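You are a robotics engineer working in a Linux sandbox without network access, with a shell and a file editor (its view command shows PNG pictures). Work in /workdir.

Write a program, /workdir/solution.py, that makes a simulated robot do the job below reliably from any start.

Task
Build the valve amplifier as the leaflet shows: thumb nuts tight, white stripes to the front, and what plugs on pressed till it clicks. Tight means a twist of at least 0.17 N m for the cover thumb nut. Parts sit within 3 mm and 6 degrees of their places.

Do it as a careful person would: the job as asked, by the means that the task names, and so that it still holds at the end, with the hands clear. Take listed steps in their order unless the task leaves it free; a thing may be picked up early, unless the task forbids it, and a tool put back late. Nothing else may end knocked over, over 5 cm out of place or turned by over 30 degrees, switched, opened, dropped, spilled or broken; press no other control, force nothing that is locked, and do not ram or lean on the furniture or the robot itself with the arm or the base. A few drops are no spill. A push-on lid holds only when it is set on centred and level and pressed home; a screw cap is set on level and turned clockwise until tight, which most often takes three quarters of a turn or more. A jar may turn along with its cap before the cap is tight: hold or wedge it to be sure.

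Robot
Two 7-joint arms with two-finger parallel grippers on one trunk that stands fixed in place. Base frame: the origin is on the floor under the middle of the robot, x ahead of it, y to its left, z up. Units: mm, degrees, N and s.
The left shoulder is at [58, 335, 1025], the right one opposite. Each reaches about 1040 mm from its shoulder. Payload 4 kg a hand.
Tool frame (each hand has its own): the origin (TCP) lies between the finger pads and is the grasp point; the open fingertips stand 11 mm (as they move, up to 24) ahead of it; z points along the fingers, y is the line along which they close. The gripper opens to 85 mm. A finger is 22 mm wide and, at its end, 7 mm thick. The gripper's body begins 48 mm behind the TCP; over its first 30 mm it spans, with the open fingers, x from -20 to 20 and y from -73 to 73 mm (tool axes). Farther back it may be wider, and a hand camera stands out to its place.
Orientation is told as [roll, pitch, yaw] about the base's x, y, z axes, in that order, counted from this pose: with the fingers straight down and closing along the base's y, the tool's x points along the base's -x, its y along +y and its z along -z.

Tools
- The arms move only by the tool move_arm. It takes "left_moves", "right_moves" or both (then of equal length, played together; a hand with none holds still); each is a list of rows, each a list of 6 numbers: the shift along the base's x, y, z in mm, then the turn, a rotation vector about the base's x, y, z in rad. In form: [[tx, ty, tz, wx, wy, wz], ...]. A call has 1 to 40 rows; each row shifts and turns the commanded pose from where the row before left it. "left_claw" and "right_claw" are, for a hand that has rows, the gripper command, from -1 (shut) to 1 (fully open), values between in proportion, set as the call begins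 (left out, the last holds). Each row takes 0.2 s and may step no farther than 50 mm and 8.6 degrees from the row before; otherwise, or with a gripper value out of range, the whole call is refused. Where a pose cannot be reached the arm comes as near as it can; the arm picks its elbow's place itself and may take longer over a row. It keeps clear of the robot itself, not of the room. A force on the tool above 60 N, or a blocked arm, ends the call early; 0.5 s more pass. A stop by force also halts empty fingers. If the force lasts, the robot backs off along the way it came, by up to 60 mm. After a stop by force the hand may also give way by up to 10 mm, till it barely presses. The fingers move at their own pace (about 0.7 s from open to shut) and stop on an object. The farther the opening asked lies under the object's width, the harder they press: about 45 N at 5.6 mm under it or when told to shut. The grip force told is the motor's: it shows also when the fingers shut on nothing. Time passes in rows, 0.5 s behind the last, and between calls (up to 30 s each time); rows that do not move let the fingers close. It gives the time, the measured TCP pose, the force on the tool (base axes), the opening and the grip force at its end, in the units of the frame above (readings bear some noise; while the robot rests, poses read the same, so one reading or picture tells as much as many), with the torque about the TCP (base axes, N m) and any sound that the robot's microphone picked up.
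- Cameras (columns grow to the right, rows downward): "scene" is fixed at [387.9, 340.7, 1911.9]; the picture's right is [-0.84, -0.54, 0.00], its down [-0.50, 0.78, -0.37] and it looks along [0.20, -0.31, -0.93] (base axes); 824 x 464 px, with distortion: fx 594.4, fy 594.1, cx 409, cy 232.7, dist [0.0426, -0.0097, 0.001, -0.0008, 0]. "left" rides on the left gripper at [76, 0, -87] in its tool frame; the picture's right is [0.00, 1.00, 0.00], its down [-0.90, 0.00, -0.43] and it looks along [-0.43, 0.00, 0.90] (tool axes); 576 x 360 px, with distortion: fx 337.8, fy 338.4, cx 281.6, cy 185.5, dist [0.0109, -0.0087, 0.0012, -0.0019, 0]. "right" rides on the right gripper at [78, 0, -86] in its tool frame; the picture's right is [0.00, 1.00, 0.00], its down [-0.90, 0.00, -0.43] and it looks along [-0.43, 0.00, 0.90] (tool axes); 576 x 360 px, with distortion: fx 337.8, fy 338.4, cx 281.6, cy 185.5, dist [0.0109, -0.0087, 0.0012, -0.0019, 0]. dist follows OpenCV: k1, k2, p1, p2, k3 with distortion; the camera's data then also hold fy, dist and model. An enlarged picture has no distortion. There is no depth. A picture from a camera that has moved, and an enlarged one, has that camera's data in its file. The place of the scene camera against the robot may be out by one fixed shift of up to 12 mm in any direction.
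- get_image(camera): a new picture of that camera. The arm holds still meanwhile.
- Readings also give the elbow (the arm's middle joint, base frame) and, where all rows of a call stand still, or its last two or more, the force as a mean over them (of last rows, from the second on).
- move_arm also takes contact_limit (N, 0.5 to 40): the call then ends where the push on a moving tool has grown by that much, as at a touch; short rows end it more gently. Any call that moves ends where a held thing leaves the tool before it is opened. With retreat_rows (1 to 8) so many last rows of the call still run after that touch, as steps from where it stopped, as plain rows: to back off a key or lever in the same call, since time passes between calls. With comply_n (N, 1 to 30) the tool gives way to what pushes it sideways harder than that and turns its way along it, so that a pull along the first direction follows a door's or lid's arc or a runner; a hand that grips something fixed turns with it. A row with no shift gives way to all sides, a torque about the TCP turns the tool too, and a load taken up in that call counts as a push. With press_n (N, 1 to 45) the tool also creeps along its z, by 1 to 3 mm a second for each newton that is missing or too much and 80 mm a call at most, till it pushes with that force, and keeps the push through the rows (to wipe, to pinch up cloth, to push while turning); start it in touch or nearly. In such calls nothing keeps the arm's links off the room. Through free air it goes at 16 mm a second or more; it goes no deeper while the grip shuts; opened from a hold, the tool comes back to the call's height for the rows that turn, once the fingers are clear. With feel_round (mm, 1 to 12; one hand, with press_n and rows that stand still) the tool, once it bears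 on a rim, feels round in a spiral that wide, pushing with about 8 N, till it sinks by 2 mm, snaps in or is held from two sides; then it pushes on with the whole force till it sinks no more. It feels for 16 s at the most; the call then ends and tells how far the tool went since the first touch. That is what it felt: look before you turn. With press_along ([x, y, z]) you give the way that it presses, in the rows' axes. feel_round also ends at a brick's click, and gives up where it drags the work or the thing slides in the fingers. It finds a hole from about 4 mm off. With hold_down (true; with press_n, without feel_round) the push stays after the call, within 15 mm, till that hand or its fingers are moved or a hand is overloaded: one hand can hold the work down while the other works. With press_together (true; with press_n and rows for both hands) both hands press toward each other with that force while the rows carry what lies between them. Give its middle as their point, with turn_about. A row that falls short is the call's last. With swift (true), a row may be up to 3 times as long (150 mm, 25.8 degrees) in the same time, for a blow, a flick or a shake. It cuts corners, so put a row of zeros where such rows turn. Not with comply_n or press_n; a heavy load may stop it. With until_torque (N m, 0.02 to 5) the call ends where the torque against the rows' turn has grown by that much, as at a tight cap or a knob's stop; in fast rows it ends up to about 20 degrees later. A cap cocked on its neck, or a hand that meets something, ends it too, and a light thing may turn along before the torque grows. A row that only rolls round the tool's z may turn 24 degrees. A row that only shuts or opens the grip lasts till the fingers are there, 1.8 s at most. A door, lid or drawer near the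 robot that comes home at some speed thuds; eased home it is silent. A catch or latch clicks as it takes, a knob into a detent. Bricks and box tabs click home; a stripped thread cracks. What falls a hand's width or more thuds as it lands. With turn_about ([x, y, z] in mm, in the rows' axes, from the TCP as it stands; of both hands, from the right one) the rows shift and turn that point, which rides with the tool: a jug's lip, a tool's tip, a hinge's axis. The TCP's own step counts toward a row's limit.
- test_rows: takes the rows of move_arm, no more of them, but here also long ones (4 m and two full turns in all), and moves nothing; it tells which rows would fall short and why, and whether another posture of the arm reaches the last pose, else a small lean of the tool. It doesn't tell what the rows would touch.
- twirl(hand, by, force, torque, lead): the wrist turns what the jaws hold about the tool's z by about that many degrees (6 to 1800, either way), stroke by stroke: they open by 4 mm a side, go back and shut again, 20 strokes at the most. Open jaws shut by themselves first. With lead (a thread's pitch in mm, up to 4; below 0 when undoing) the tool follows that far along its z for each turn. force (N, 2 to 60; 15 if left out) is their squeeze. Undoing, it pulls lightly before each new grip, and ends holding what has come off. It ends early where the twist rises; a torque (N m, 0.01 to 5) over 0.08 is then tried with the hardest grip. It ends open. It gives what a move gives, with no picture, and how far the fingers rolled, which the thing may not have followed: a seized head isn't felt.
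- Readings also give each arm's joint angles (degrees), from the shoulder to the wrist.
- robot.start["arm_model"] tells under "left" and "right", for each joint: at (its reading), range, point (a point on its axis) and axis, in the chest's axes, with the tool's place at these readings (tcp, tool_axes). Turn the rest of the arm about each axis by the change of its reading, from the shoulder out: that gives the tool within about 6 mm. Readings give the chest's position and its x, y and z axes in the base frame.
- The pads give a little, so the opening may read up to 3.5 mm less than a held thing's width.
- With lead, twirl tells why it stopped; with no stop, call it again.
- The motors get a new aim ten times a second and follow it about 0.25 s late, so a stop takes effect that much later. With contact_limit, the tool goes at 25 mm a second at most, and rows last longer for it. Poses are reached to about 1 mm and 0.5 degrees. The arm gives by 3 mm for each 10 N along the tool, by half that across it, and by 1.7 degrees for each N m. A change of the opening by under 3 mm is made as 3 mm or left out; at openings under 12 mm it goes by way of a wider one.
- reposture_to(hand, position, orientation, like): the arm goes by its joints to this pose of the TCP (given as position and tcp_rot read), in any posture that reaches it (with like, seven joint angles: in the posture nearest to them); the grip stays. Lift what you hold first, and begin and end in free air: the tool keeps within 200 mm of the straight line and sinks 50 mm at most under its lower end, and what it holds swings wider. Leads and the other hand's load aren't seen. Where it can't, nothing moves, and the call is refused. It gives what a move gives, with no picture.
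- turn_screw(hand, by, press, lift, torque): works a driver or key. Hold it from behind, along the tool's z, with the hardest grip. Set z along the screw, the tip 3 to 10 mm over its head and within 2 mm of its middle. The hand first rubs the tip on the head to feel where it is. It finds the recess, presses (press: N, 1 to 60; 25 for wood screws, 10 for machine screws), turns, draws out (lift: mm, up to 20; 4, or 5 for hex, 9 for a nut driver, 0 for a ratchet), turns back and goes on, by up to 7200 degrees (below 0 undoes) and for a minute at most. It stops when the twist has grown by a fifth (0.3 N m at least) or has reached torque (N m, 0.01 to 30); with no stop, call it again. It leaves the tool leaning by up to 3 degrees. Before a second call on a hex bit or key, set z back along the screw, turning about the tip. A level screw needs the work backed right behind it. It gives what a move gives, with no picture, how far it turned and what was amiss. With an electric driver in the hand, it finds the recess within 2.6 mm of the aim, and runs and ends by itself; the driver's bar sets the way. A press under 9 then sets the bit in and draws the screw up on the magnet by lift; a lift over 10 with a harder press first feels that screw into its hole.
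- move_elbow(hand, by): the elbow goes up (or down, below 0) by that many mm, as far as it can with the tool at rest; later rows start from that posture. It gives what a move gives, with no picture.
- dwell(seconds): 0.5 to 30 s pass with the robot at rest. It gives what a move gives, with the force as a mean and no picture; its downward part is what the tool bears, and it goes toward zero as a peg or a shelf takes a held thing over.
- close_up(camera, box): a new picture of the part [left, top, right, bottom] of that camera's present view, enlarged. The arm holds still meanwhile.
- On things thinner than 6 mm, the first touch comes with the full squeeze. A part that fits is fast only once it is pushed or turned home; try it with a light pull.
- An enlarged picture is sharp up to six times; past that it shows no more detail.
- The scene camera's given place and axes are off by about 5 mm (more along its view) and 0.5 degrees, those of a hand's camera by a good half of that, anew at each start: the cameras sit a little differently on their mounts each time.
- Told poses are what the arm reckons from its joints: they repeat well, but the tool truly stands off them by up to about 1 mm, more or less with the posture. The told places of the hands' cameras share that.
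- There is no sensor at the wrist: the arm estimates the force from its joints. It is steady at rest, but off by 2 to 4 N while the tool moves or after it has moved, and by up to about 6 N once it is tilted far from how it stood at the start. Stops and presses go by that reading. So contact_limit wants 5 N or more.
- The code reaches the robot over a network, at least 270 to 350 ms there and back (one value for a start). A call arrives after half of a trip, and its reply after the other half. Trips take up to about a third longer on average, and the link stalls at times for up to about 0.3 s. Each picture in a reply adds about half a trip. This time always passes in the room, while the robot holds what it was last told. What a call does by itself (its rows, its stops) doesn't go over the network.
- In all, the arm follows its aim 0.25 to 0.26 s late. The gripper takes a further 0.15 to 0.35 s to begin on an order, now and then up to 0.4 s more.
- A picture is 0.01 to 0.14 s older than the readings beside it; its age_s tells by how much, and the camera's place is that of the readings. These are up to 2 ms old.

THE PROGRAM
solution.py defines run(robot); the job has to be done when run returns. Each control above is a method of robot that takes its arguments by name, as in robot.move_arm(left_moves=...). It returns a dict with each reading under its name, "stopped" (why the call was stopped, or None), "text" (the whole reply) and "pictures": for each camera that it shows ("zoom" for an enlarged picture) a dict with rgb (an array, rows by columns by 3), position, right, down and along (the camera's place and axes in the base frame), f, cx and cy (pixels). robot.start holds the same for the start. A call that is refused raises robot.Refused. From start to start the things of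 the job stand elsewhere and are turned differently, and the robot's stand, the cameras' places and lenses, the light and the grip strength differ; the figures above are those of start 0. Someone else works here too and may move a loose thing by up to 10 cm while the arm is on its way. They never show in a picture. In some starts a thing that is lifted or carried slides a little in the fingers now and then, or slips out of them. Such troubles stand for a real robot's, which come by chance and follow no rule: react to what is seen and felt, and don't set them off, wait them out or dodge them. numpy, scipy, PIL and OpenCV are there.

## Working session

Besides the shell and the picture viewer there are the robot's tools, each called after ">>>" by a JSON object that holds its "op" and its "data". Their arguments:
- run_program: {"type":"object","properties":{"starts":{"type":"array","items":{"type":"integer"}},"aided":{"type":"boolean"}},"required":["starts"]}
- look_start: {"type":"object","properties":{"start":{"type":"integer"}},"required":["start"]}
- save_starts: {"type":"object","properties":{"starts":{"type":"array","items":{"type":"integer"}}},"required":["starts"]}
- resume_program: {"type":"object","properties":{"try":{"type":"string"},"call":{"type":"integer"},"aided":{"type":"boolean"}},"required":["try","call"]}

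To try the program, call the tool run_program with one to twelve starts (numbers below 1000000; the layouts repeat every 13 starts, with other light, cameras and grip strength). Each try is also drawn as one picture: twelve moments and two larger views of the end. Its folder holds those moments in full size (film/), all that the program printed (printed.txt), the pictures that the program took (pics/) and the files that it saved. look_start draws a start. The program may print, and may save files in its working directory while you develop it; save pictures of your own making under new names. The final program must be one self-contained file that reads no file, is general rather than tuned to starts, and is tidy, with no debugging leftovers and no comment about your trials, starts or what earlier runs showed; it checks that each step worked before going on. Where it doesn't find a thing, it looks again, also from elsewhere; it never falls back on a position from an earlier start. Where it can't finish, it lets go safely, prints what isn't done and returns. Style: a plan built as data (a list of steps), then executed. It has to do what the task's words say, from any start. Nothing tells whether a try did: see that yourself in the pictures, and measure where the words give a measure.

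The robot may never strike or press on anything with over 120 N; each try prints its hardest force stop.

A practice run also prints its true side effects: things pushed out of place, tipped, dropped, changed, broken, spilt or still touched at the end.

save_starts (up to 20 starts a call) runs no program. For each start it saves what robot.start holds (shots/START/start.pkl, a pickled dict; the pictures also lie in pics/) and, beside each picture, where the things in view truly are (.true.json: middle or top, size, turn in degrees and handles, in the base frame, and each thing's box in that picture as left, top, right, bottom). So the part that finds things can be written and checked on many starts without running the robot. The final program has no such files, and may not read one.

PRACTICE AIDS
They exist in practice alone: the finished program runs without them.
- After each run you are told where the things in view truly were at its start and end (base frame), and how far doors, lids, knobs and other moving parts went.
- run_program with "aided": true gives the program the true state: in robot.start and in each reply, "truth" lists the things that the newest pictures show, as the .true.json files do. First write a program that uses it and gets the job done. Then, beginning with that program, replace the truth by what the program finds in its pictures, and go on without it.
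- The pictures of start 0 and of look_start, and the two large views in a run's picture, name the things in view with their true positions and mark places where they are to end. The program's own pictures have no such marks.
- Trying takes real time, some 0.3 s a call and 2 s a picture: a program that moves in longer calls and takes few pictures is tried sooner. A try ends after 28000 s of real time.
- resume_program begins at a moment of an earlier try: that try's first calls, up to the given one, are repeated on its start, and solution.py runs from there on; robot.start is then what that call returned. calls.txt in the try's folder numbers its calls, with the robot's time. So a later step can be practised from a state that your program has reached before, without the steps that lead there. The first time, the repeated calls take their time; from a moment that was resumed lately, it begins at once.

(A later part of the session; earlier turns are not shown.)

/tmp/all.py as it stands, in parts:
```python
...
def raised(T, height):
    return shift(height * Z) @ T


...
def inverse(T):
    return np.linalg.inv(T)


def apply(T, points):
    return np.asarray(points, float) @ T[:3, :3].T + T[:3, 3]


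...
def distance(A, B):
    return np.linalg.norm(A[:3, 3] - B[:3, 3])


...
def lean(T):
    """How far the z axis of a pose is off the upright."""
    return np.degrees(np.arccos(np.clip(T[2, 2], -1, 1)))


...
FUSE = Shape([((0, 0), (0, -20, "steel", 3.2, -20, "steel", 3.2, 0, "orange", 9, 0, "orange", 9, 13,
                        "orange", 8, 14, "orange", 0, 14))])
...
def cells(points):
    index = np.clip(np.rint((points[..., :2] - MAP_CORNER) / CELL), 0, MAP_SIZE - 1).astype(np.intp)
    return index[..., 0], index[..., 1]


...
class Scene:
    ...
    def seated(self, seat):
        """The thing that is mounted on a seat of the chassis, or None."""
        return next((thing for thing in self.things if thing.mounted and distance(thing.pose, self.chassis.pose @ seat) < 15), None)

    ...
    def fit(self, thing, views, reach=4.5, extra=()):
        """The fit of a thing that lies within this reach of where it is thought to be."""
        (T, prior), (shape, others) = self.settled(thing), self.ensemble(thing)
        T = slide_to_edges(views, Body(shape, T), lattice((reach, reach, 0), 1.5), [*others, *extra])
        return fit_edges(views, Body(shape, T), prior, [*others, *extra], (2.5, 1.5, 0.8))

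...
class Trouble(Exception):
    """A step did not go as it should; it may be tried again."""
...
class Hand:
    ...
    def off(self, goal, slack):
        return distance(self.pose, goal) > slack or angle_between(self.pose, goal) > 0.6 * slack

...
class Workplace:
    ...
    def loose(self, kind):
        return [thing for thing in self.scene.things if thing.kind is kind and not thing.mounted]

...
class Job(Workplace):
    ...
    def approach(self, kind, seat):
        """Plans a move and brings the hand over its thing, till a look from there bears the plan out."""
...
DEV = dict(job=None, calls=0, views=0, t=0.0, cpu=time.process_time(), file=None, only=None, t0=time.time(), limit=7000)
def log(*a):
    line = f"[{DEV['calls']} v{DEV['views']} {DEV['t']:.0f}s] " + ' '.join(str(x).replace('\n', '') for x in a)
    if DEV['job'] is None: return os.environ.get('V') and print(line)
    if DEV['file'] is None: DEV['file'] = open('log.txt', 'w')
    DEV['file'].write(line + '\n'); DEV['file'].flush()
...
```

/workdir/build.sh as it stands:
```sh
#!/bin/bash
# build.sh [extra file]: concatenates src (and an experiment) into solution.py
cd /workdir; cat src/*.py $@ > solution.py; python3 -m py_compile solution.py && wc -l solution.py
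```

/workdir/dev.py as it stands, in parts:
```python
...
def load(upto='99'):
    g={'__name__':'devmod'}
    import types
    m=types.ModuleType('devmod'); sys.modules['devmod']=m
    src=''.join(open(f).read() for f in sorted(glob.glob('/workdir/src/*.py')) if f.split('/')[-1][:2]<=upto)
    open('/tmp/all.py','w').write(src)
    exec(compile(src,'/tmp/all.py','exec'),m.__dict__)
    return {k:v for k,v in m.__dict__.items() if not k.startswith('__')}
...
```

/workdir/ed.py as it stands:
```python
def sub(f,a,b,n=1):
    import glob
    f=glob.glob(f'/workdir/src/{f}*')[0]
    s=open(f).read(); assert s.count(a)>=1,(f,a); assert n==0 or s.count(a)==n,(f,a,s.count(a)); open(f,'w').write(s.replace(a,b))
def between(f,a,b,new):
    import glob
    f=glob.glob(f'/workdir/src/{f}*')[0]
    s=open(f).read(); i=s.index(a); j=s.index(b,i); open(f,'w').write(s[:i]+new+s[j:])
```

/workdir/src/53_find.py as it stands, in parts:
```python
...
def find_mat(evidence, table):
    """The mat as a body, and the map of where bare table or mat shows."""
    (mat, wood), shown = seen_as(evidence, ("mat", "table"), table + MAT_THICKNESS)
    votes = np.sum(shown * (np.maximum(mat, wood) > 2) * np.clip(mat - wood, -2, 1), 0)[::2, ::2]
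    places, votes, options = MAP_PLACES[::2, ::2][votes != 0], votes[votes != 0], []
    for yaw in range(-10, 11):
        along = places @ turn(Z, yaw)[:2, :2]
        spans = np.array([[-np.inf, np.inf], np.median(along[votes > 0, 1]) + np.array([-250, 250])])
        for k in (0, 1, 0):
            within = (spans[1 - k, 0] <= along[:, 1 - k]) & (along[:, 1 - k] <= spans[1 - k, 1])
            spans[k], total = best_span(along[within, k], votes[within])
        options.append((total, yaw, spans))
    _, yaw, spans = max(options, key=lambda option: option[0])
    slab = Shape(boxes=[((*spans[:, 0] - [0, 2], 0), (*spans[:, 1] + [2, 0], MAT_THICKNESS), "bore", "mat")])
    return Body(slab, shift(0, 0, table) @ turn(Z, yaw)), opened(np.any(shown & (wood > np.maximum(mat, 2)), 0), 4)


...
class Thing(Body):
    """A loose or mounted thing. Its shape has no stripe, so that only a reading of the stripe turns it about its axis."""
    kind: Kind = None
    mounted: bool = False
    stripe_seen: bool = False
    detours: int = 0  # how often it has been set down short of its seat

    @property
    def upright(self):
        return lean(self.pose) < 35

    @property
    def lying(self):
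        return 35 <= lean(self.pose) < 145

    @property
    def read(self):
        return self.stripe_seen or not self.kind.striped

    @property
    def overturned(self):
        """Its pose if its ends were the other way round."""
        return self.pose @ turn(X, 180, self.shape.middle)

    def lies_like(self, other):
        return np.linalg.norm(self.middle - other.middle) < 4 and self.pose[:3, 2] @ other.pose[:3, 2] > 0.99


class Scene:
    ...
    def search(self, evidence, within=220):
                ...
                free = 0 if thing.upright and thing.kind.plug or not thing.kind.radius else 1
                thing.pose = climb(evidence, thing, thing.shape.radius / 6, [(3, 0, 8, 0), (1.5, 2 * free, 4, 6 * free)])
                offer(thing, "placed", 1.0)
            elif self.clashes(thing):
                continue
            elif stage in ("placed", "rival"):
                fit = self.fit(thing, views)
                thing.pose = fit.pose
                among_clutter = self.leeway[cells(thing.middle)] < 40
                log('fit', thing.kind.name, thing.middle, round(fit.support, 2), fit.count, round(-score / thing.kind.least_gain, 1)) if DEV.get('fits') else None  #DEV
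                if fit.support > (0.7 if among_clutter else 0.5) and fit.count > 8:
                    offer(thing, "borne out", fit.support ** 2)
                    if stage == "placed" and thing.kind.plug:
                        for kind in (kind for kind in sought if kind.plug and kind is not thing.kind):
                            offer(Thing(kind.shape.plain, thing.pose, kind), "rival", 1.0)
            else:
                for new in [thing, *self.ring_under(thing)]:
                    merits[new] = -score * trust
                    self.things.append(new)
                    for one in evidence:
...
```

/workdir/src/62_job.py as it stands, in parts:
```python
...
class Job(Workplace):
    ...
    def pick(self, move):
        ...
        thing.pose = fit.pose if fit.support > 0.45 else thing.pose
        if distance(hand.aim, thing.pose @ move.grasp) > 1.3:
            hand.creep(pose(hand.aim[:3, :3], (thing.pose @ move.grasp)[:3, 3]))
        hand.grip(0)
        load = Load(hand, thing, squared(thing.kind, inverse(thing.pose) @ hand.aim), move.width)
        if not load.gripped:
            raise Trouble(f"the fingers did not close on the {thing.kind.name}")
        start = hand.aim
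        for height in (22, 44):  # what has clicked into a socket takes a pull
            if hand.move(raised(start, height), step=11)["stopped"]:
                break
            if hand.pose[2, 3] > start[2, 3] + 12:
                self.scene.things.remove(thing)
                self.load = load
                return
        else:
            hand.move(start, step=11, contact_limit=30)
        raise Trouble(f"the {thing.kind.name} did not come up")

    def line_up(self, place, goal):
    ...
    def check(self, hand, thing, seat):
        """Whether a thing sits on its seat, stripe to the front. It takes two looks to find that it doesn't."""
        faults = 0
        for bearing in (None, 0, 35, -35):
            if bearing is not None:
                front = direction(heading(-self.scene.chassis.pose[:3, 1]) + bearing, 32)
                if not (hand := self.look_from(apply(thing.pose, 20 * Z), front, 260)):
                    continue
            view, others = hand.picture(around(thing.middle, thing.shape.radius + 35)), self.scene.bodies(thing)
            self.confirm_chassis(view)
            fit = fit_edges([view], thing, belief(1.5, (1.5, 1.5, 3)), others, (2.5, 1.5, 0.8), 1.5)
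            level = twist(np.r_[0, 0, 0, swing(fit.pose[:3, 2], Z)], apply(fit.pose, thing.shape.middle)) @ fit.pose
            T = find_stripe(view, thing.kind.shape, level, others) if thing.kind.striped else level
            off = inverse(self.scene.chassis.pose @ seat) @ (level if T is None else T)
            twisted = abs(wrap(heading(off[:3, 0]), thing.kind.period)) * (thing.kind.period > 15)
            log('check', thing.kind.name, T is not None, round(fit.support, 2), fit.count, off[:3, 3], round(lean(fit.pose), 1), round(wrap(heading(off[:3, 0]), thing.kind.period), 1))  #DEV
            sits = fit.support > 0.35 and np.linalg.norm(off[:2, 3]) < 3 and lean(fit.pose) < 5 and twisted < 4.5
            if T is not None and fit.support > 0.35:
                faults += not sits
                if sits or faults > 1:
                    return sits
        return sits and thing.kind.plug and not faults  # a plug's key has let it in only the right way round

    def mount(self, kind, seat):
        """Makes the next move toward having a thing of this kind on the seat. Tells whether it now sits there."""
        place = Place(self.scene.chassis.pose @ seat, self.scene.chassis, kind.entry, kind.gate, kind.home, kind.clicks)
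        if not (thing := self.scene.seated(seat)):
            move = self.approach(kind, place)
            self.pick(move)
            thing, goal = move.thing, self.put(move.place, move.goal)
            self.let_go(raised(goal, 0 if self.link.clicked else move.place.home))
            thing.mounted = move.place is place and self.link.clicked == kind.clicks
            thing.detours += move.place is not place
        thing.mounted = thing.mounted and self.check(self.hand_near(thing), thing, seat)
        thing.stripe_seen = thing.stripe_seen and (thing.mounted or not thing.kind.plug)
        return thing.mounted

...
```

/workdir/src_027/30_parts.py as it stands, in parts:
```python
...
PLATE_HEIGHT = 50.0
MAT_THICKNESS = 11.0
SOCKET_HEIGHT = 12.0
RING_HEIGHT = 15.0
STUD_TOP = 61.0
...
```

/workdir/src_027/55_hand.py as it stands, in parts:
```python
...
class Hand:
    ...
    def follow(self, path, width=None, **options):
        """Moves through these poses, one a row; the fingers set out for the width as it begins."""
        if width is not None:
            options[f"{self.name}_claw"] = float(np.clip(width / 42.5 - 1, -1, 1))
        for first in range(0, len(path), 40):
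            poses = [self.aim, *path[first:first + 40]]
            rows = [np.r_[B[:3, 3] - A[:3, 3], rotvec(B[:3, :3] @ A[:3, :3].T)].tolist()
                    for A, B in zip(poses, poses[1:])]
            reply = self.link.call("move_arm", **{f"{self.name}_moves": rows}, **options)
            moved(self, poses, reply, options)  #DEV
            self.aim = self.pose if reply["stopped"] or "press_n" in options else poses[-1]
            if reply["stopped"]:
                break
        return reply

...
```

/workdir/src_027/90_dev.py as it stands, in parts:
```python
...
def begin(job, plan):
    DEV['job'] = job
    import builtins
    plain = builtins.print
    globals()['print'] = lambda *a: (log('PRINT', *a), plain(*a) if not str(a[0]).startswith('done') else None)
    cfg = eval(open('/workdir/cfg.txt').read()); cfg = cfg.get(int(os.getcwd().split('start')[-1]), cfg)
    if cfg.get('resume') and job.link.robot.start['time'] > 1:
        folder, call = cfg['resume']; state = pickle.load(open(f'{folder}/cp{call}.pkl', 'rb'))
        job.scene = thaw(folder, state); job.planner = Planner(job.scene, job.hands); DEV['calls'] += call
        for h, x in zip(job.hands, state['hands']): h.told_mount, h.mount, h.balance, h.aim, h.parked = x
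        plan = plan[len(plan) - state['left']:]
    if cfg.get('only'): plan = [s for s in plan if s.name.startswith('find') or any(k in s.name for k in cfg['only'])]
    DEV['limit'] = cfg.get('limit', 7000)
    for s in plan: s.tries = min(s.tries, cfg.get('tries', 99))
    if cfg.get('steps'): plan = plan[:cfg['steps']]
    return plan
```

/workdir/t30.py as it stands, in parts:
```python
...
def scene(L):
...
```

View /workdir/view/vv.png

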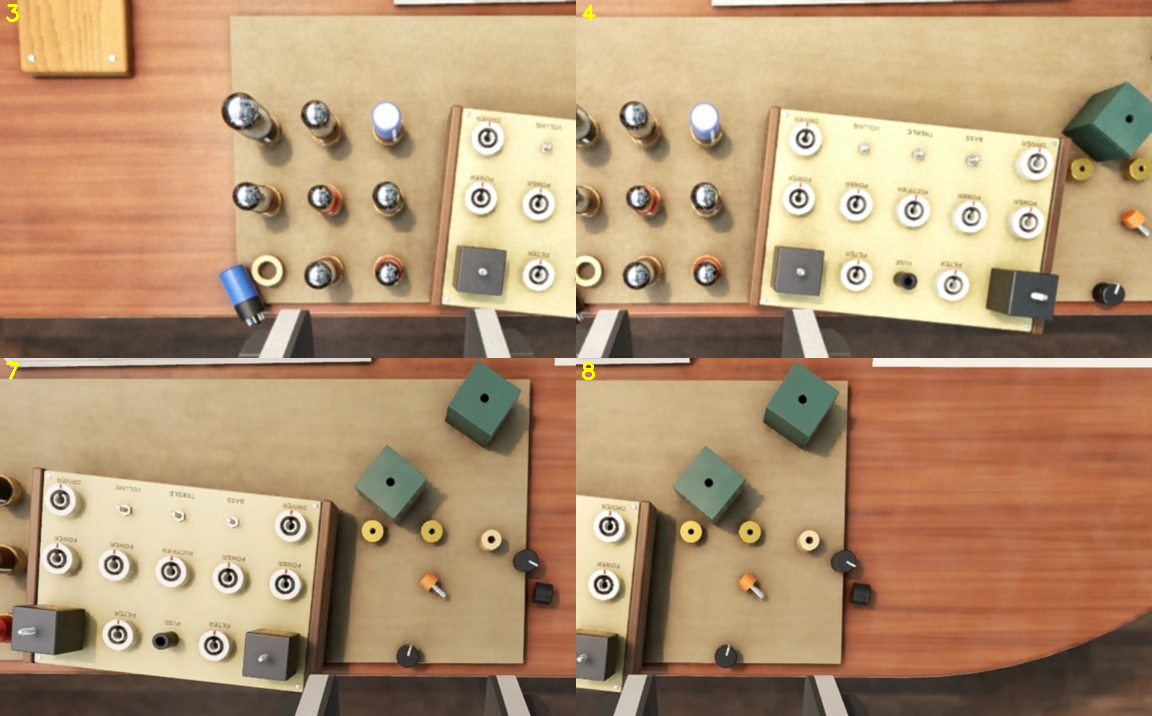

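```bash
cd /workdir; cat > e10.py <<'E'
from ed import *
sub('53', """                among_clutter = self.leeway[cells(thing.middle)] < 40
                log('fit', thing.kind.name, thing.middle, round(fit.support, 2), fit.count, round(-score / thing.kind.least_gain, 1)) if DEV.get('fits') else None  #DEV
                if fit.support > (0.7 if among_clutter else 0.5) and fit.count > 8:
""", """                at_rim = thing.kind.shape is FUSE and apply(inverse(self.mat.pose), thing.middle)[0] < self.mat.shape.low[0] + 6
                doubtful = at_rim or self.leeway[cells(thing.middle)] < 40  # the table's rim gleams orange
                if fit.support > (0.7 if doubtful else 0.5) and fit.count > 8:
""")
sub('53', """    _, yaw, spans = max(options, key=lambda option: option[0])
""", """    _, yaw, spans = max(options, key=lambda option: option[0])
    spans[0, 0] = max(spans[0, 0], spans[0, 1] - MAT_DEPTH)  # the floor may look like more of the mat
""")
sub('30', "MAT_THICKNESS = 11.0\n", "MAT_THICKNESS = 11.0\nMAT_DEPTH = 330.0\n")
sub('53', """    detours: int = 0  # how often it has been set down short of its seat
""", """    detours: int = 0  # how often it has been set down short of its seat
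    pulls: int = 0  # how many pulls it has withstood
""")
sub('62', """        for height in (22, 44):  # what has clicked into a socket takes a pull
            if hand.move(raised(start, height), step=11)["stopped"]:
""", """        for height, options in ((22, {}), (44, {"comply_n": 4})):  # what has clicked on takes a straight pull
            if hand.move(raised(start, height), step=11, **options)["stopped"]:
""")
sub('62', """        raise Trouble(f"the {thing.kind.name} did not come up")
""", """        thing.pulls += load.gripped
        raise Trouble(f"the {thing.kind.name} did not come up")
""")
sub('62', """        if not (thing := self.scene.seated(seat)):
            move = self.approach(kind, place)
""", """        for thing in self.loose(kind):
            if thing.pulls > 1 and distance(thing.pose, place.pose) < 8:
                print(f"not done well: a {kind.name} may sit askew, and does not come off again")
                thing.mounted = True
                return True
        if not (thing := self.scene.seated(seat)):
            move = self.approach(kind, place)
""")
sub('62', "        faults = 0\n", "        faults, twists = 0, []\n")
sub('62', """            sits = fit.support > 0.35 and np.linalg.norm(off[:2, 3]) < 3 and lean(fit.pose) < 5 and twisted < 4.5
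            if T is not None and fit.support > 0.35:
                faults += not sits
                if sits or faults > 1:
                    return sits
        return sits and thing.kind.plug and not faults  # a plug's key has let it in only the right way round
""", """            sits = fit.support > 0.35 and np.linalg.norm(off[:2, 3]) < 3 and lean(fit.pose) < 5
            if T is not None and fit.support > 0.35:
                twists.append(twisted)
                sits = sits and (twisted < 4.5 or len(twists) > 1 and np.mean(twists) < 5.5)
                if sits or len(twists) > 1:
                    return sits
        return sits and thing.kind.plug and not twists  # a plug's key has let it in only the right way round
""")
sub('62', "        faults, twists = 0, []\n", "        twists = []\n")
sub('55', """self.aim = self.pose if reply["stopped"] or "press_n" in options else poses[-1]""", """self.aim = self.pose if reply["stopped"] or {"press_n", "comply_n"} & set(options) else poses[-1]""")
E
python3 e10.py; ./build.sh; ls runs/027_start165/cp*.pkl | tr '\n' ' '; grep -E "== done" runs/027_start165/log.txt | cut -c1-70 | head -20;  grep -E "== done" runs/027_start164/log.txt | cut -c1-70 | tail -4
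```

```text
2715 solution.py
runs/027_start165/cp162.pkl runs/027_start165/cp18.pkl runs/027_start165/cp181.pkl runs/027_start165/cp260.pkl runs/027_start165/cp310.pkl runs/027_start165/cp366.pkl runs/027_start165/cp37.pkl runs/027_start165/cp444.pkl runs/027_start165/cp468.pkl runs/027_start165/cp495.pkl runs/027_start165/cp518.pkl runs/027_start165/cp542.pkl runs/027_start165/cp55.pkl runs/027_start165/cp569.pkl runs/027_start165/cp591.pkl runs/027_start165/cp614.pkl runs/027_start165/cp637.pkl runs/027_start165/cp661.pkl runs/027_start165/cp702.pkl runs/027_start165/cp73.pkl [18 v10 31s] == done; next: put on cover 1 cpu 53 real 220
[37 v17 98s] == done; next: put on cover 2 cpu 58 real 303
[55 v24 133s] == done; next: put on thumb nut 1 cpu 61 real 358
[73 v31 161s] == done; next: tighten thumb nut 1 cpu 66 real 405
[162 v32 385s] == done; next: put on thumb nut 2 cpu 67 real 967
[181 v39 415s] == done; next: tighten thumb nut 2 cpu 70 real 1012
[260 v40 609s] == done; next: put on fuse carrier 1 cpu 71 real 1584
[310 v52 704s] == done; next: put on capacitor 1 cpu 87 real 1795
[366 v76 810s] == done; next: put on capacitor 2 cpu 103 real 1976
[444 v104 946s] == done; next: put on rectifier 1 cpu 128 real 2210
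[468 v112 990s] == done; next: put on power valve 1 cpu 136 real 2290
[495 v122 1035s] == done; next: put on power valve 2 cpu 142 real 2369
[518 v130 1073s] == done; next: put on power valve 3 cpu 148 real 2438
[542 v138 1114s] == done; next: put on power valve 4 cpu 153 real 2507
[569 v148 1164s] == done; next: put on driver valve 1 cpu 162 real 259
[591 v156 1202s] == done; next: put on driver valve 2 cpu 167 real 266
[614 v163 1239s] == done; next: put on knob 1 cpu 172 real 2744
[637 v171 1273s] == done; next: put on knob 2 cpu 176 real 2805
[661 v179 1322s] == done; next: put on knob 3 cpu 181 real 2871
[702 v191 1404s] == done; next: None cpu 195 real 2991
[749 v270 2303s] == done; next: put on driver valve 1 cpu 837 real 391
[774 v278 2356s] == done; next: put on driver valve 2 cpu 842 real 400
[842 v304 2496s] == done; next: put on knob 1 cpu 855 real 4190
[870 v311 2547s] == done; next: put on knob 2 cpu 858 real 4290
```

```bash
cd /workdir; grep -E "== done|\] plan " runs/027_start166/log.txt | cut -c1-130 | sed -n 12,26p
```

```text
[224 v40 502s] plan fuse carrier [ 654.4 -379.7  770.6] 90 right 29.6 margin 5.0 w 6 tilts 0 0 to [ 582.  -383.   770.6] 90 False
[238 v43 533s] plan fuse carrier [ 582.  -380.   770.6] 90 right 15.6 margin 9.0 w 18 tilts 30 60 to [ 677.3 -111.1  833.8] 0 True
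[260 v50 564s] == done; next: put on capacitor 1 cpu 91 real 1550
[260 v50 564s] plan capacitor [669.3 135.2 776.8] 90 right 28.3 margin 5.0 w 31 tilts 33 60 to [574.6 333.1 776.2] 0 False
[262 v51 580s] plan capacitor [669.4 134.9 777.5] 91 right 32.7 margin 3.0 w 31 tilts 34 60 to [574.6 333.1 776.2] 0 False
[277 v55 614s] plan capacitor [571.7 335.2 800.1] 0 right 5.0 margin 5.0 w 30 tilts 30 30 to [ 728.7 -108.5  823.6] 0 True
[289 v62 637s] plan capacitor [574.4 334.8 800.7] 0 left 10.7 margin 9.0 w 30 tilts 30 30 to [ 728.7 -108.5  823.6] 0 True
[315 v70 690s] == done; next: put on capacitor 2 cpu 121 real 1800
[315 v70 690s] plan capacitor [722.6 108.6 777. ] 89 left 34.0 margin 9.0 w 30 tilts 15 0 to [597.5 114.  776.7] 90 False
[328 v73 720s] plan capacitor [574.  114.  776.7] 90 right 24.1 margin 5.0 w 30 tilts 30 60 to [571.7 335.2 776.6] 0 False
[348 v78 765s] plan capacitor [572.5 334.  800.1] 0 left 27.0 margin 9.0 w 31 tilts 10 10 to [ 624.6 -112.6  823.4] 0 True
[355 v84 769s] plan capacitor [573.6 334.6 800.3] 0 left 3.5 margin 9.0 w 31 tilts 20 20 to [ 624.6 -112.6  823.4] 0 True
[383 v94 821s] == done; next: put on rectifier 1 cpu 141 real 2037
[383 v94 821s] plan rectifier [735.9 333.9 816.3] 0 left 1.0 margin 9.0 w 36 tilts 10 10 to [674.7 -37.  823. ] 0 True
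[386 v96 830s] plan rectifier [734.6 333.5 816.5] 0 left 2.2 margin 9.0 w 36 tilts 10 10 to [674.7 -37.  823. ] 0 True
```

```bash
cd /workdir; ls runs/027_start166/cp224.pkl; echo "dict(tries=9,limit=3000,resume=('/workdir/runs/027_start166',224),steps=2)" > cfg.txt
```

```text
runs/027_start166/cp224.pkl
```

>>> {"op": "resume_program", "data": {"try": "027_start166", "call": 224, "aided": true}}

```text
start 166: the program ran to its end; ended at 736 s after 101 calls; force stops 0; side effects: none; picture: runs/030_start166/film.png
truly, at the start (base frame, mm): amplifier chassis middle [675.0, -48.0, 816.0], turned -178.0 degrees; transformer cover middle [821.0, -284.0, 785.0], turned -116.0 degrees; transformer cover middle [765.0, -393.0, 785.0], turned -105.0 degrees; rectifier valve middle [735.0, 335.0, 815.0], turned -65.0 degrees; power valve middle [575.0, 265.0, 808.0], turned -120.0 degrees; power valve middle [655.0, 335.0, 808.0], turned -80.0 degrees; power valve middle [655.0, 195.0, 808.0], turned -50.0 degrees; power valve middle [735.0, 265.0, 808.0], turned -105.0 degrees; driver valve middle [575.0, 195.0, 798.0], turned -125.0 degrees; driver valve middle [655.0, 265.0, 798.0], turned -70.0 degrees; filter capacitor middle [722.0, 108.0, 776.0], turned 79.0 degrees; filter capacitor middle [669.0, 136.0, 776.0], turned -58.0 degrees; cover thumb nut middle [690.0, -235.0, 768.0], turned -90.0 degrees; cover thumb nut middle [690.0, -303.0, 768.0], turned -90.0 degrees; fuse carrier middle [654.0, -378.0, 770.0], turned -130.0 degrees; pointer knob middle [551.0, -232.0, 770.0], turned -150.0 degrees
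truly, at the end (base frame, mm): amplifier chassis middle [675.0, -48.0, 816.0], turned -178.0 degrees; transformer cover middle [795.0, -106.0, 835.0], turned -88.0 degrees; transformer cover middle [559.0, -114.0, 835.0], turned -178.0 degrees; rectifier valve middle [735.0, 335.0, 815.0], turned -65.0 degrees; power valve middle [575.0, 265.0, 808.0], turned -120.0 degrees; power valve middle [655.0, 335.0, 808.0], turned -80.0 degrees; power valve middle [655.0, 195.0, 808.0], turned -50.0 degrees; power valve middle [735.0, 265.0, 808.0], turned -105.0 degrees; driver valve middle [575.0, 195.0, 798.0], turned -125.0 degrees; driver valve middle [655.0, 265.0, 798.0], turned -70.0 degrees; filter capacitor middle [722.0, 109.0, 776.0], turned 105.0 degrees; filter capacitor middle [729.0, -109.0, 847.0], turned -179.0 degrees; cover thumb nut middle [795.0, -107.0, 867.0], turned -127.0 degrees; cover thumb nut middle [559.0, -114.0, 867.0], turned -120.0 degrees; fuse carrier middle [677.0, -110.0, 831.0], turned -179.0 degrees; pointer knob middle [551.0, -232.0, 770.0], turned -150.0 degrees
```

```bash
cd /workdir; d=$(ls -d runs/*_start166 | tail -1); grep -E "\] plan |ess_n': [0-9]+, 'along|PRINT|check|lowered|heard" $d/log.txt | cut -c1-210
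```

```text
[226 v0 0s] plan fuse carrier [ 654.4 -379.7  770.6] 90 right 31.3 margin 5.0 w 6 tilts 0 0 to [ 582.  -383.   770.6] 90 False
[239 v3 533s] lowered 0.6
[241 v3 536s] plan fuse carrier [ 582.  -380.   770.6] 90 right 20.1 margin 9.0 w 18 tilts 60 30 to [ 677.3 -111.1  833.8] 0 True
[256 v9 562s] lowered 6.4
[257 v9 563s]   call move_arm {'press_n': 28, 'press_along': [0, 0, -1], 'comply_n': 3} None ['heard: snap'] [-4.3, -4.0, 14.3] 17.3 []
[257 v9 563s]     mv r 3 {'ess_n': 28, 'along': [0, 0, -1], 'ply_n': 3} at [ 660.3 -106.   858.1] err [ 0.1 -0.1 -6.6] 0.9 F [-4.3 -4.  14.3] Mz 0.14 w 17.3 q [  9  48 -36  89  72  50  85] 
[258 v9 565s]     mv r 3 {'ess_n': 6, 'along': [0, 0, -1]} at [ 660.4 -106.1  858.2] err [ 0.1 -0.1  0.1] 0.3 F [-0.8 -3.3  5.5] Mz 0.19 w 17.3 q [  9  48 -36  89  72  50  86] 
[262 v10 569s] check fuse carrier True 0.86 58 [-0.8  0.1  0.6] 0.3 1.2
[262 v10 569s] PRINT done: put on fuse carrier 1
[262 v10 569s] plan capacitor [669.3 135.2 776.8] 90 right 28.8 margin 5.0 w 31 tilts 33 60 to [574.6 333.1 776.2] 0 False
[264 v11 583s] plan capacitor [669.3 134.4 777.5] 91 left 32.7 margin 9.0 w 30 tilts 42 52 to [574.6 333.1 776.2] 0 False
[286 v19 656s] lowered 1.4
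[288 v19 659s] plan capacitor [575.9 336.4 800. ] 0 left 4.0 margin 9.0 w 31 tilts 30 30 to [ 728. -109.  824.] 0 True
[298 v25 676s] plan capacitor [576.8 334.  800.6] 0 left 6.1 margin 9.0 w 31 tilts 20 20 to [ 728. -109.  824.] 0 True
[313 v31 704s] lowered 2.3
[314 v31 705s]     mv l 3 {'ess_n': 28, 'along': [0, 0, -1], 'ply_n': 3} at [ 723.5 -106.1  862.2] err [-0.2 -0.   3.5] 0.9 F [-7.4  5.2 19.6] Mz 0.0 w 30.7 q [  25   68  -37   35 -140  -64  -18] 
[315 v31 707s]   call move_arm {'press_n': 37, 'press_along': [0, 0, -1], 'comply_n': 3} None ['heard: snap'] [-7.1, 4.8, 30.7] 30.7 []
[315 v31 707s]     mv l 3 {'ess_n': 37, 'along': [0, 0, -1], 'ply_n': 3} at [ 722.4 -105.5  860.8] err [-1.1  0.6 -1.4] 1.0 F [-7.1  4.8 30.7] Mz -0.13 w 30.7 q [  24   67  -37   38 -139  -62  -20] 
[316 v31 708s]     mv l 3 {'ess_n': 6, 'along': [0, 0, -1]} at [ 722.5 -105.5  860.9] err [0.1 0.  0.1] 0.6 F [ 2.3 -1.7  9.5] Mz -0.09 w 30.7 q [  25   68  -37   37 -139  -63  -19] 
[320 v32 712s] check capacitor False 0.83 185 [ 0.4 -0.3  1.8] 0.8 -0.0
[322 v33 717s] check capacitor True 0.95 184 [-0.  -0.4  1.9] 0.5 -1.1
[322 v33 717s] PRINT done: put on capacitor 1
```

```bash
cd /workdir; cat build.sh; sed -i "s|cfg = eval(open('/workdir/cfg.txt').read()); cfg = cfg.get(int(os.getcwd().split('start')\[-1\]), cfg)|cfg = CFG|" src/90_dev.py; grep -n "cfg = " src/90_dev.py; cat > build.sh <<'E'
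#!/bin/bash
cd /workdir; (cat src/*.py; echo "CFG = $(cat cfg.txt)") > solution.py; python3 -m py_compile solution.py && wc -l solution.py
E
echo "dict(tries=12,limit=7500)" > cfg.txt; ./build.sh; grep -n "def load" -A8 dev.py | head -14; rm -rf src_031; cp -r src src_031; df -h /workdir | tail -1
```

```text
#!/bin/bash
# build.sh [extra file]: concatenates src (and an experiment) into solution.py
cd /workdir; cat src/*.py $@ > solution.py; python3 -m py_compile solution.py && wc -l solution.py
54:    cfg = CFG
2716 solution.py
2:def load(upto='99'):
3-    g={'__name__':'devmod'}
4-    import types
5-    m=types.ModuleType('devmod'); sys.modules['devmod']=m
6-    src=''.join(open(f).read() for f in sorted(glob.glob('/workdir/src/*.py')) if f.split('/')[-1][:2]<=upto)
7-    open('/tmp/all.py','w').write(src)
8-    exec(compile(src,'/tmp/all.py','exec'),m.__dict__)
9-    return {k:v for k,v in m.__dict__.items() if not k.startswith('__')}
10-def overlay(G,view,bodies,others=(),S=2,spacing=1.5,fine=True):
/dev/vda        252G  4.7G   77G   6% /
```

>>> {"op": "run_program", "data": {"starts": [169,170,171,172,173,174,177], "aided": true}}

```text
start 169: the program ran to its end; ended at 1062 s after 552 calls; force stops 0; side effects: none; picture: runs/031_start169/film.png
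truly, at the start (base frame, mm): amplifier chassis middle [634.0, -67.0, 816.0], turned -92.0 degrees; transformer cover middle [790.0, -295.0, 785.0], turned -78.0 degrees; transformer cover middle [750.0, -380.0, 785.0], turned -120.0 degrees; rectifier valve middle [735.0, 285.0, 815.0], turned -65.0 degrees; power valve middle [575.0, 215.0, 808.0], turned -120.0 degrees; power valve middle [655.0, 285.0, 808.0], turned -80.0 degrees; power valve middle [655.0, 145.0, 808.0], turned -50.0 degrees; power valve middle [735.0, 215.0, 808.0], turned -105.0 degrees; driver valve middle [575.0, 145.0, 798.0], turned -125.0 degrees; driver valve middle [655.0, 215.0, 798.0], turned -70.0 degrees; filter capacitor middle [735.0, 145.0, 799.0], turned -60.0 degrees; filter capacitor middle [575.0, 285.0, 799.0], turned -115.0 degrees; cover thumb nut middle [690.0, -285.0, 768.0], turned -90.0 degrees; cover thumb nut middle [656.0, -351.0, 768.0], turned 156.0 degrees; fuse carrier middle [815.0, -387.0, 770.0], turned 106.0 degrees; pointer knob middle [612.0, -262.0, 770.0], turned 79.0 degrees
truly, at the end (base frame, mm): amplifier chassis middle [634.0, -67.0, 816.0], turned -92.0 degrees; transformer cover middle [700.0, 50.0, 835.0], turned -2.0 degrees; transformer cover middle [693.0, -186.0, 835.0], turned -92.0 degrees; rectifier valve middle [622.0, -67.0, 863.0], turned -92.0 degrees; power valve middle [626.0, 55.0, 856.0], turned -91.0 degrees; power valve middle [620.0, -128.0, 856.0], turned -92.0 degrees; power valve middle [619.0, -189.0, 856.0], turned -92.0 degrees; power valve middle [624.0, -6.0, 856.0], turned -91.0 degrees; driver valve middle [564.0, 57.0, 846.0], turned -92.0 degrees; driver valve middle [557.0, -187.0, 846.0], turned -92.0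 degrees; filter capacitor middle [698.0, -17.0, 847.0], turned -91.0 degrees; filter capacitor middle [695.0, -121.0, 847.0], turned -92.0 degrees; cover thumb nut middle [700.0, 49.0, 867.0], turned -132.0 degrees; cover thumb nut middle [693.0, -187.0, 867.0], turned 132.0 degrees; fuse carrier middle [696.0, -69.0, 831.0], turned 151.0 degrees; pointer knob middle [564.0, -7.0, 824.0], turned -92.0 degrees

start 170: the program ran to its end; ended at 1490 s after 739 calls; force stops 0; side effects: none; picture: runs/031_start170/film.png
truly, at the start (base frame, mm): amplifier chassis middle [700.0, -20.0, 816.0], turned -90.0 degrees; transformer cover middle [745.0, -277.0, 785.0], turned -58.0 degrees; transformer cover middle [784.0, -387.0, 785.0], turned -73.0 degrees; rectifier valve middle [735.0, 335.0, 815.0], turned -65.0 degrees; power valve middle [575.0, 265.0, 808.0], turned -120.0 degrees; power valve middle [655.0, 335.0, 808.0], turned -80.0 degrees; power valve middle [655.0, 195.0, 808.0], turned -50.0 degrees; power valve middle [735.0, 265.0, 808.0], turned -105.0 degrees; driver valve middle [575.0, 195.0, 798.0], turned -125.0 degrees; driver valve middle [655.0, 265.0, 798.0], turned -70.0 degrees; filter capacitor middle [735.0, 195.0, 799.0], turned -60.0 degrees; filter capacitor middle [575.0, 335.0, 799.0], turned -115.0 degrees; cover thumb nut middle [690.0, -235.0, 768.0], turned -90.0 degrees; cover thumb nut middle [690.0, -303.0, 768.0], turned -90.0 degrees; fuse carrier middle [814.0, -491.0, 759.0], turned 154.0 degrees; pointer knob middle [539.0, -320.0, 770.0], turned -92.0 degrees
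truly, at the end (base frame, mm): amplifier chassis middle [700.0, -20.0, 816.0], turned -90.0 degrees; transformer cover middle [762.0, 98.0, 835.0], turned -90.0 degrees; transformer cover middle [762.0, -138.0, 835.0], turned -90.0 degrees; rectifier valve middle [688.0, -20.0, 863.0], turned -91.0 degrees; power valve middle [687.0, -81.0, 856.0], turned -91.0 degrees; power valve middle [687.0, -142.0, 856.0], turned -90.0 degrees; power valve middle [688.0, 102.0, 856.0], turned -90.0 degrees; power valve middle [688.0, 41.0, 856.0], turned -90.0 degrees; driver valve middle [626.0, 102.0, 846.0], turned -90.0 degrees; driver valve middle [625.0, -142.0, 846.0], turned -90.0 degrees; filter capacitor middle [761.0, -73.0, 847.0], turned -83.0 degrees; filter capacitor middle [762.0, 31.0, 847.0], turned -91.0 degrees; cover thumb nut middle [762.0, 97.0, 867.0], turned -171.0 degrees; cover thumb nut middle [761.0, -139.0, 867.0], turned -120.0 degrees; fuse carrier middle [762.0, -21.0, 831.0], turned -155.0 degrees; pointer knob middle [628.0, -20.0, 824.0], turned -91.0 degrees
  the left hand did not get through: stopped in row 6 (left hand): the held thing left the tool; the commanded pose is now the measured one
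  the capacitor did not come up
  the capacitor did not come up
not done well: a capacitor may sit askew, and does not come off again

start 171: the program ran to its end; ended at 1864 s after 871 calls; force stops 0; side effects: none; picture: runs/031_start171/film.png
truly, at the start (base frame, mm): amplifier chassis middle [700.0, -20.0, 816.0], turned -90.0 degrees; transformer cover middle [610.0, -269.0, 785.0], turned 116.0 degrees; transformer cover middle [790.0, -340.0, 785.0], turned -98.0 degrees; rectifier valve middle [735.0, 335.0, 815.0], turned -65.0 degrees; power valve middle [575.0, 265.0, 808.0], turned -120.0 degrees; power valve middle [655.0, 335.0, 808.0], turned -80.0 degrees; power valve middle [655.0, 195.0, 808.0], turned -50.0 degrees; power valve middle [735.0, 265.0, 808.0], turned -105.0 degrees; driver valve middle [575.0, 195.0, 798.0], turned -125.0 degrees; driver valve middle [655.0, 265.0, 798.0], turned -70.0 degrees; filter capacitor middle [712.0, 218.0, 776.0], turned -68.0 degrees; filter capacitor middle [575.0, 335.0, 799.0], turned -115.0 degrees; cover thumb nut middle [679.0, -234.0, 768.0], turned 125.0 degrees; cover thumb nut middle [686.0, -314.0, 768.0], turned 43.0 degrees; fuse carrier middle [630.0, -393.0, 770.0], turned 43.0 degrees; pointer knob middle [543.0, -116.0, 770.0], turned 124.0 degrees
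truly, at the end (base frame, mm): amplifier chassis middle [700.0, -20.0, 816.0], turned -90.0 degrees; transformer cover middle [762.0, 98.0, 835.0], turned -180.0 degrees; transformer cover middle [763.0, -137.0, 835.0], turned -90.0 degrees; rectifier valve middle [688.0, -20.0, 863.0], turned -89.0 degrees; power valve middle [688.0, 41.0, 856.0], turned -89.0 degrees; power valve middle [688.0, -81.0, 856.0], turned -91.0 degrees; power valve middle [688.0, -142.0, 856.0], turned -90.0 degrees; power valve middle [688.0, 102.0, 856.0], turned -90.0 degrees; driver valve middle [626.0, 102.0, 846.0], turned -90.0 degrees; driver valve middle [626.0, -142.0, 846.0], turned -90.0 degrees; filter capacitor middle [762.0, -72.0, 847.0], turned -90.0 degrees; filter capacitor middle [762.0, 32.0, 847.0], turned -90.0 degrees; cover thumb nut middle [762.0, 98.0, 867.0], turned 69.0 degrees; cover thumb nut middle [762.0, -138.0, 867.0], turned 9.0 degrees; fuse carrier middle [762.0, -20.0, 831.0], turned 120.0 degrees; pointer knob middle [628.0, 38.0, 824.0], turned -89.0 degrees
  reposture_to was refused: it found no way there; nothing moved
  reposture_to was refused: it found no way there; nothing moved
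  reposture_to was refused: it found no way there; nothing moved
  reposture_to was refused: it found no way there; nothing moved
  reposture_to was refused: it found no way there; nothing moved
  reposture_to was refused: it found no way there; nothing moved
  reposture_to was refused: it found no way there; nothing moved
  reposture_to was refused: it found no way there; nothing moved

start 172: the program ran to its end; ended at 1989 s after 1041 calls; force stops 0; side effects: none; picture: runs/031_start172/film.png
truly, at the start (base frame, mm): amplifier chassis middle [700.0, 30.0, 816.0], turned -90.0 degrees; transformer cover middle [686.0, -393.0, 780.0], turned -7.0 degrees; transformer cover middle [771.0, -215.0, 785.0], turned -134.0 degrees; rectifier valve middle [735.0, 385.0, 815.0], turned -65.0 degrees; power valve middle [575.0, 315.0, 808.0], turned -120.0 degrees; power valve middle [655.0, 385.0, 808.0], turned -80.0 degrees; power valve middle [655.0, 245.0, 808.0], turned -50.0 degrees; power valve middle [735.0, 315.0, 808.0], turned -105.0 degrees; driver valve middle [575.0, 245.0, 798.0], turned -125.0 degrees; driver valve middle [655.0, 315.0, 798.0], turned -70.0 degrees; filter capacitor middle [735.0, 245.0, 799.0], turned -60.0 degrees; filter capacitor middle [554.0, 175.0, 776.0], turned -118.0 degrees; cover thumb nut middle [658.0, -190.0, 768.0], turned -139.0 degrees; cover thumb nut middle [690.0, -253.0, 768.0], turned -90.0 degrees; fuse carrier middle [827.0, -293.0, 770.0], turned -19.0 degrees; pointer knob middle [595.0, -184.0, 770.0], turned 179.0 degrees
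truly, at the end (base frame, mm): amplifier chassis middle [700.0, 30.0, 816.0], turned -90.0 degrees; transformer cover middle [761.0, -88.0, 835.0], turned 0.0 degrees; transformer cover middle [762.0, 148.0, 835.0], turned -180.0 degrees; rectifier valve middle [688.0, 30.0, 863.0], turned -90.0 degrees; power valve middle [688.0, -31.0, 856.0], turned -90.0 degrees; power valve middle [688.0, -92.0, 856.0], turned -90.0 degrees; power valve middle [688.0, 152.0, 856.0], turned -90.0 degrees; power valve middle [688.0, 91.0, 856.0], turned -89.0 degrees; driver valve middle [626.0, 152.0, 846.0], turned -90.0 degrees; driver valve middle [576.0, 386.0, 798.0], turned -70.0 degrees; filter capacitor middle [762.0, 82.0, 847.0], turned -87.0 degrees; filter capacitor middle [762.0, -22.0, 847.0], turned -89.0 degrees; cover thumb nut middle [762.0, -88.0, 867.0], turned -106.0 degrees; cover thumb nut middle [762.0, 148.0, 867.0], turned -61.0 degrees; fuse carrier middle [762.0, 30.0, 831.0], turned -169.0 degrees; pointer knob middle [628.0, 88.0, 824.0], turned -91.0 degrees
  the left hand did not get through: stopped in row 4 (left hand): the held thing left the tool; the commanded pose is now the measured one
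  the thumb nut could not be made out
  the thumb nut could not be made out
  reposture_to was refused: it found no way there; nothing moved
  reposture_to was refused: it found no way there; nothing moved
  reposture_to was refused: it found no way there; nothing moved
  reposture_to was refused: it found no way there; nothing moved
  reposture_to was refused: it found no way there; nothing moved
  reposture_to was refused: it found no way there; nothing moved
  reposture_to was refused: it found no way there; nothing moved
  reposture_to was refused: it found no way there; nothing moved
  reposture_to was refused: it found no way there; nothing moved
  reposture_to was refused: it found no way there; nothing moved
  reposture_to was refused: it found no way there; nothing moved
FAILED put on driver valve 2

start 173: the program ran to its end; ended at 1180 s after 593 calls; force stops 0; side effects: none; picture: runs/031_start173/film.png
truly, at the start (base frame, mm): amplifier chassis middle [700.0, -20.0, 816.0], turned -90.0 degrees; transformer cover middle [802.0, -250.0, 785.0], turned -70.0 degrees; transformer cover middle [810.0, -445.0, 780.0], turned 10.0 degrees; rectifier valve middle [735.0, 335.0, 815.0], turned -65.0 degrees; power valve middle [575.0, 265.0, 808.0], turned -120.0 degrees; power valve middle [655.0, 335.0, 808.0], turned -80.0 degrees; power valve middle [655.0, 195.0, 808.0], turned -50.0 degrees; power valve middle [735.0, 265.0, 808.0], turned -105.0 degrees; driver valve middle [575.0, 195.0, 798.0], turned -125.0 degrees; driver valve middle [655.0, 265.0, 798.0], turned -70.0 degrees; filter capacitor middle [735.0, 195.0, 799.0], turned -60.0 degrees; filter capacitor middle [575.0, 335.0, 799.0], turned -115.0 degrees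; cover thumb nut middle [690.0, -235.0, 768.0], turned -90.0 degrees; cover thumb nut middle [690.0, -303.0, 768.0], turned -90.0 degrees; fuse carrier middle [784.0, -332.0, 770.0], turned -14.0 degrees; pointer knob middle [725.0, -210.0, 770.0], turned 8.0 degrees
truly, at the end (base frame, mm): amplifier chassis middle [700.0, -20.0, 816.0], turned -90.0 degrees; transformer cover middle [763.0, 98.0, 835.0], turned -90.0 degrees; transformer cover middle [763.0, -138.0, 835.0], turned 0.0 degrees; rectifier valve middle [688.0, -20.0, 863.0], turned -91.0 degrees; power valve middle [688.0, -81.0, 856.0], turned -90.0 degrees; power valve middle [688.0, -142.0, 856.0], turned -90.0 degrees; power valve middle [688.0, 102.0, 856.0], turned -91.0 degrees; power valve middle [688.0, 41.0, 856.0], turned -88.0 degrees; driver valve middle [626.0, 102.0, 846.0], turned -90.0 degrees; driver valve middle [626.0, -142.0, 846.0], turned -91.0 degrees; filter capacitor middle [762.0, 32.0, 847.0], turned -89.0 degrees; filter capacitor middle [762.0, -72.0, 847.0], turned -86.0 degrees; cover thumb nut middle [762.0, 98.0, 867.0], turned 177.0 degrees; cover thumb nut middle [762.0, -138.0, 867.0], turned -141.0 degrees; fuse carrier middle [762.0, -20.0, 831.0], turned -148.0 degrees; pointer knob middle [628.0, 38.0, 824.0], turned -91.0 degrees

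start 174: the program ran to its end; ended at 1292 s after 655 calls; force stops 0; side effects: none; picture: runs/031_start174/film.png
truly, at the start (base frame, mm): amplifier chassis middle [700.0, -20.0, 816.0], turned -90.0 degrees; transformer cover middle [790.0, -245.0, 785.0], turned -78.0 degrees; transformer cover middle [755.0, -411.0, 785.0], turned -103.0 degrees; rectifier valve middle [735.0, 335.0, 815.0], turned -65.0 degrees; power valve middle [575.0, 265.0, 808.0], turned -120.0 degrees; power valve middle [655.0, 335.0, 808.0], turned -80.0 degrees; power valve middle [655.0, 195.0, 808.0], turned -50.0 degrees; power valve middle [735.0, 265.0, 808.0], turned -105.0 degrees; driver valve middle [575.0, 195.0, 798.0], turned -125.0 degrees; driver valve middle [655.0, 265.0, 798.0], turned -70.0 degrees; filter capacitor middle [735.0, 195.0, 799.0], turned -60.0 degrees; filter capacitor middle [587.0, 304.0, 776.0], turned -62.0 degrees; cover thumb nut middle [690.0, -235.0, 768.0], turned -90.0 degrees; cover thumb nut middle [689.0, -305.0, 768.0], turned -116.0 degrees; fuse carrier middle [631.0, -404.0, 770.0], turned 78.0 degrees; pointer knob middle [540.0, -235.0, 770.0], turned -95.0 degrees
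truly, at the end (base frame, mm): amplifier chassis middle [700.0, -20.0, 816.0], turned -90.0 degrees; transformer cover middle [763.0, 99.0, 835.0], turned -90.0 degrees; transformer cover middle [763.0, -137.0, 835.0], turned -90.0 degrees; rectifier valve middle [688.0, -20.0, 863.0], turned -89.0 degrees; power valve middle [688.0, -81.0, 856.0], turned -89.0 degrees; power valve middle [688.0, -142.0, 856.0], turned -90.0 degrees; power valve middle [688.0, 102.0, 856.0], turned -90.0 degrees; power valve middle [688.0, 41.0, 856.0], turned -90.0 degrees; driver valve middle [626.0, 102.0, 846.0], turned -90.0 degrees; driver valve middle [626.0, -142.0, 846.0], turned -87.0 degrees; filter capacitor middle [762.0, 32.0, 847.0], turned -90.0 degrees; filter capacitor middle [762.0, -72.0, 847.0], turned -93.0 degrees; cover thumb nut middle [762.0, 98.0, 867.0], turned -171.0 degrees; cover thumb nut middle [762.0, -138.0, 867.0], turned -159.0 degrees; fuse carrier middle [762.0, -20.0, 831.0], turned 135.0 degrees; pointer knob middle [628.0, 38.0, 824.0], turned -90.0 degrees

start 177: the program ran to its end; ended at 1473 s after 709 calls; force stops 0; side effects: none; picture: runs/031_start177/film.png
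truly, at the start (base frame, mm): amplifier chassis middle [629.0, 27.0, 816.0], turned 84.0 degrees; transformer cover middle [738.0, -207.0, 785.0], turned -129.0 degrees; transformer cover middle [825.0, -306.0, 785.0], turned 146.0 degrees; rectifier valve middle [735.0, 385.0, 815.0], turned -65.0 degrees; power valve middle [575.0, 315.0, 808.0], turned -120.0 degrees; power valve middle [655.0, 385.0, 808.0], turned -80.0 degrees; power valve middle [655.0, 245.0, 808.0], turned -50.0 degrees; power valve middle [735.0, 315.0, 808.0], turned -105.0 degrees; driver valve middle [575.0, 245.0, 798.0], turned -125.0 degrees; driver valve middle [655.0, 315.0, 798.0], turned -70.0 degrees; filter capacitor middle [735.0, 245.0, 799.0], turned -60.0 degrees; filter capacitor middle [545.0, 411.0, 776.0], turned 109.0 degrees; cover thumb nut middle [690.0, -185.0, 768.0], turned -90.0 degrees; cover thumb nut middle [690.0, -253.0, 768.0], turned -90.0 degrees; fuse carrier middle [626.0, -258.0, 770.0], turned 137.0 degrees; pointer knob middle [545.0, -226.0, 770.0], turned 73.0 degrees
truly, at the end (base frame, mm): amplifier chassis middle [629.0, 27.0, 816.0], turned 84.0 degrees; transformer cover middle [556.0, -83.0, 835.0], turned -96.0 degrees; transformer cover middle [581.0, 151.0, 835.0], turned 174.0 degrees; rectifier valve middle [641.0, 25.0, 863.0], turned 83.0 degrees; power valve middle [654.0, 147.0, 856.0], turned 84.0 degrees; power valve middle [648.0, 86.0, 856.0], turned 83.0 degrees; power valve middle [628.0, -96.0, 856.0], turned 84.0 degrees; power valve middle [635.0, -35.0, 856.0], turned 84.0 degrees; driver valve middle [690.0, -103.0, 846.0], turned 83.0 degrees; driver valve middle [716.0, 140.0, 846.0], turned 84.0 degrees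; filter capacitor middle [562.0, -18.0, 847.0], turned 85.0 degrees; filter capacitor middle [573.0, 85.0, 847.0], turned 83.0 degrees; cover thumb nut middle [555.0, -84.0, 867.0], turned -125.0 degrees; cover thumb nut middle [580.0, 151.0, 867.0], turned -131.0 degrees; fuse carrier middle [568.0, 33.0, 831.0], turned 39.0 degrees; pointer knob middle [695.0, -39.0, 824.0], turned 84.0 degrees
```

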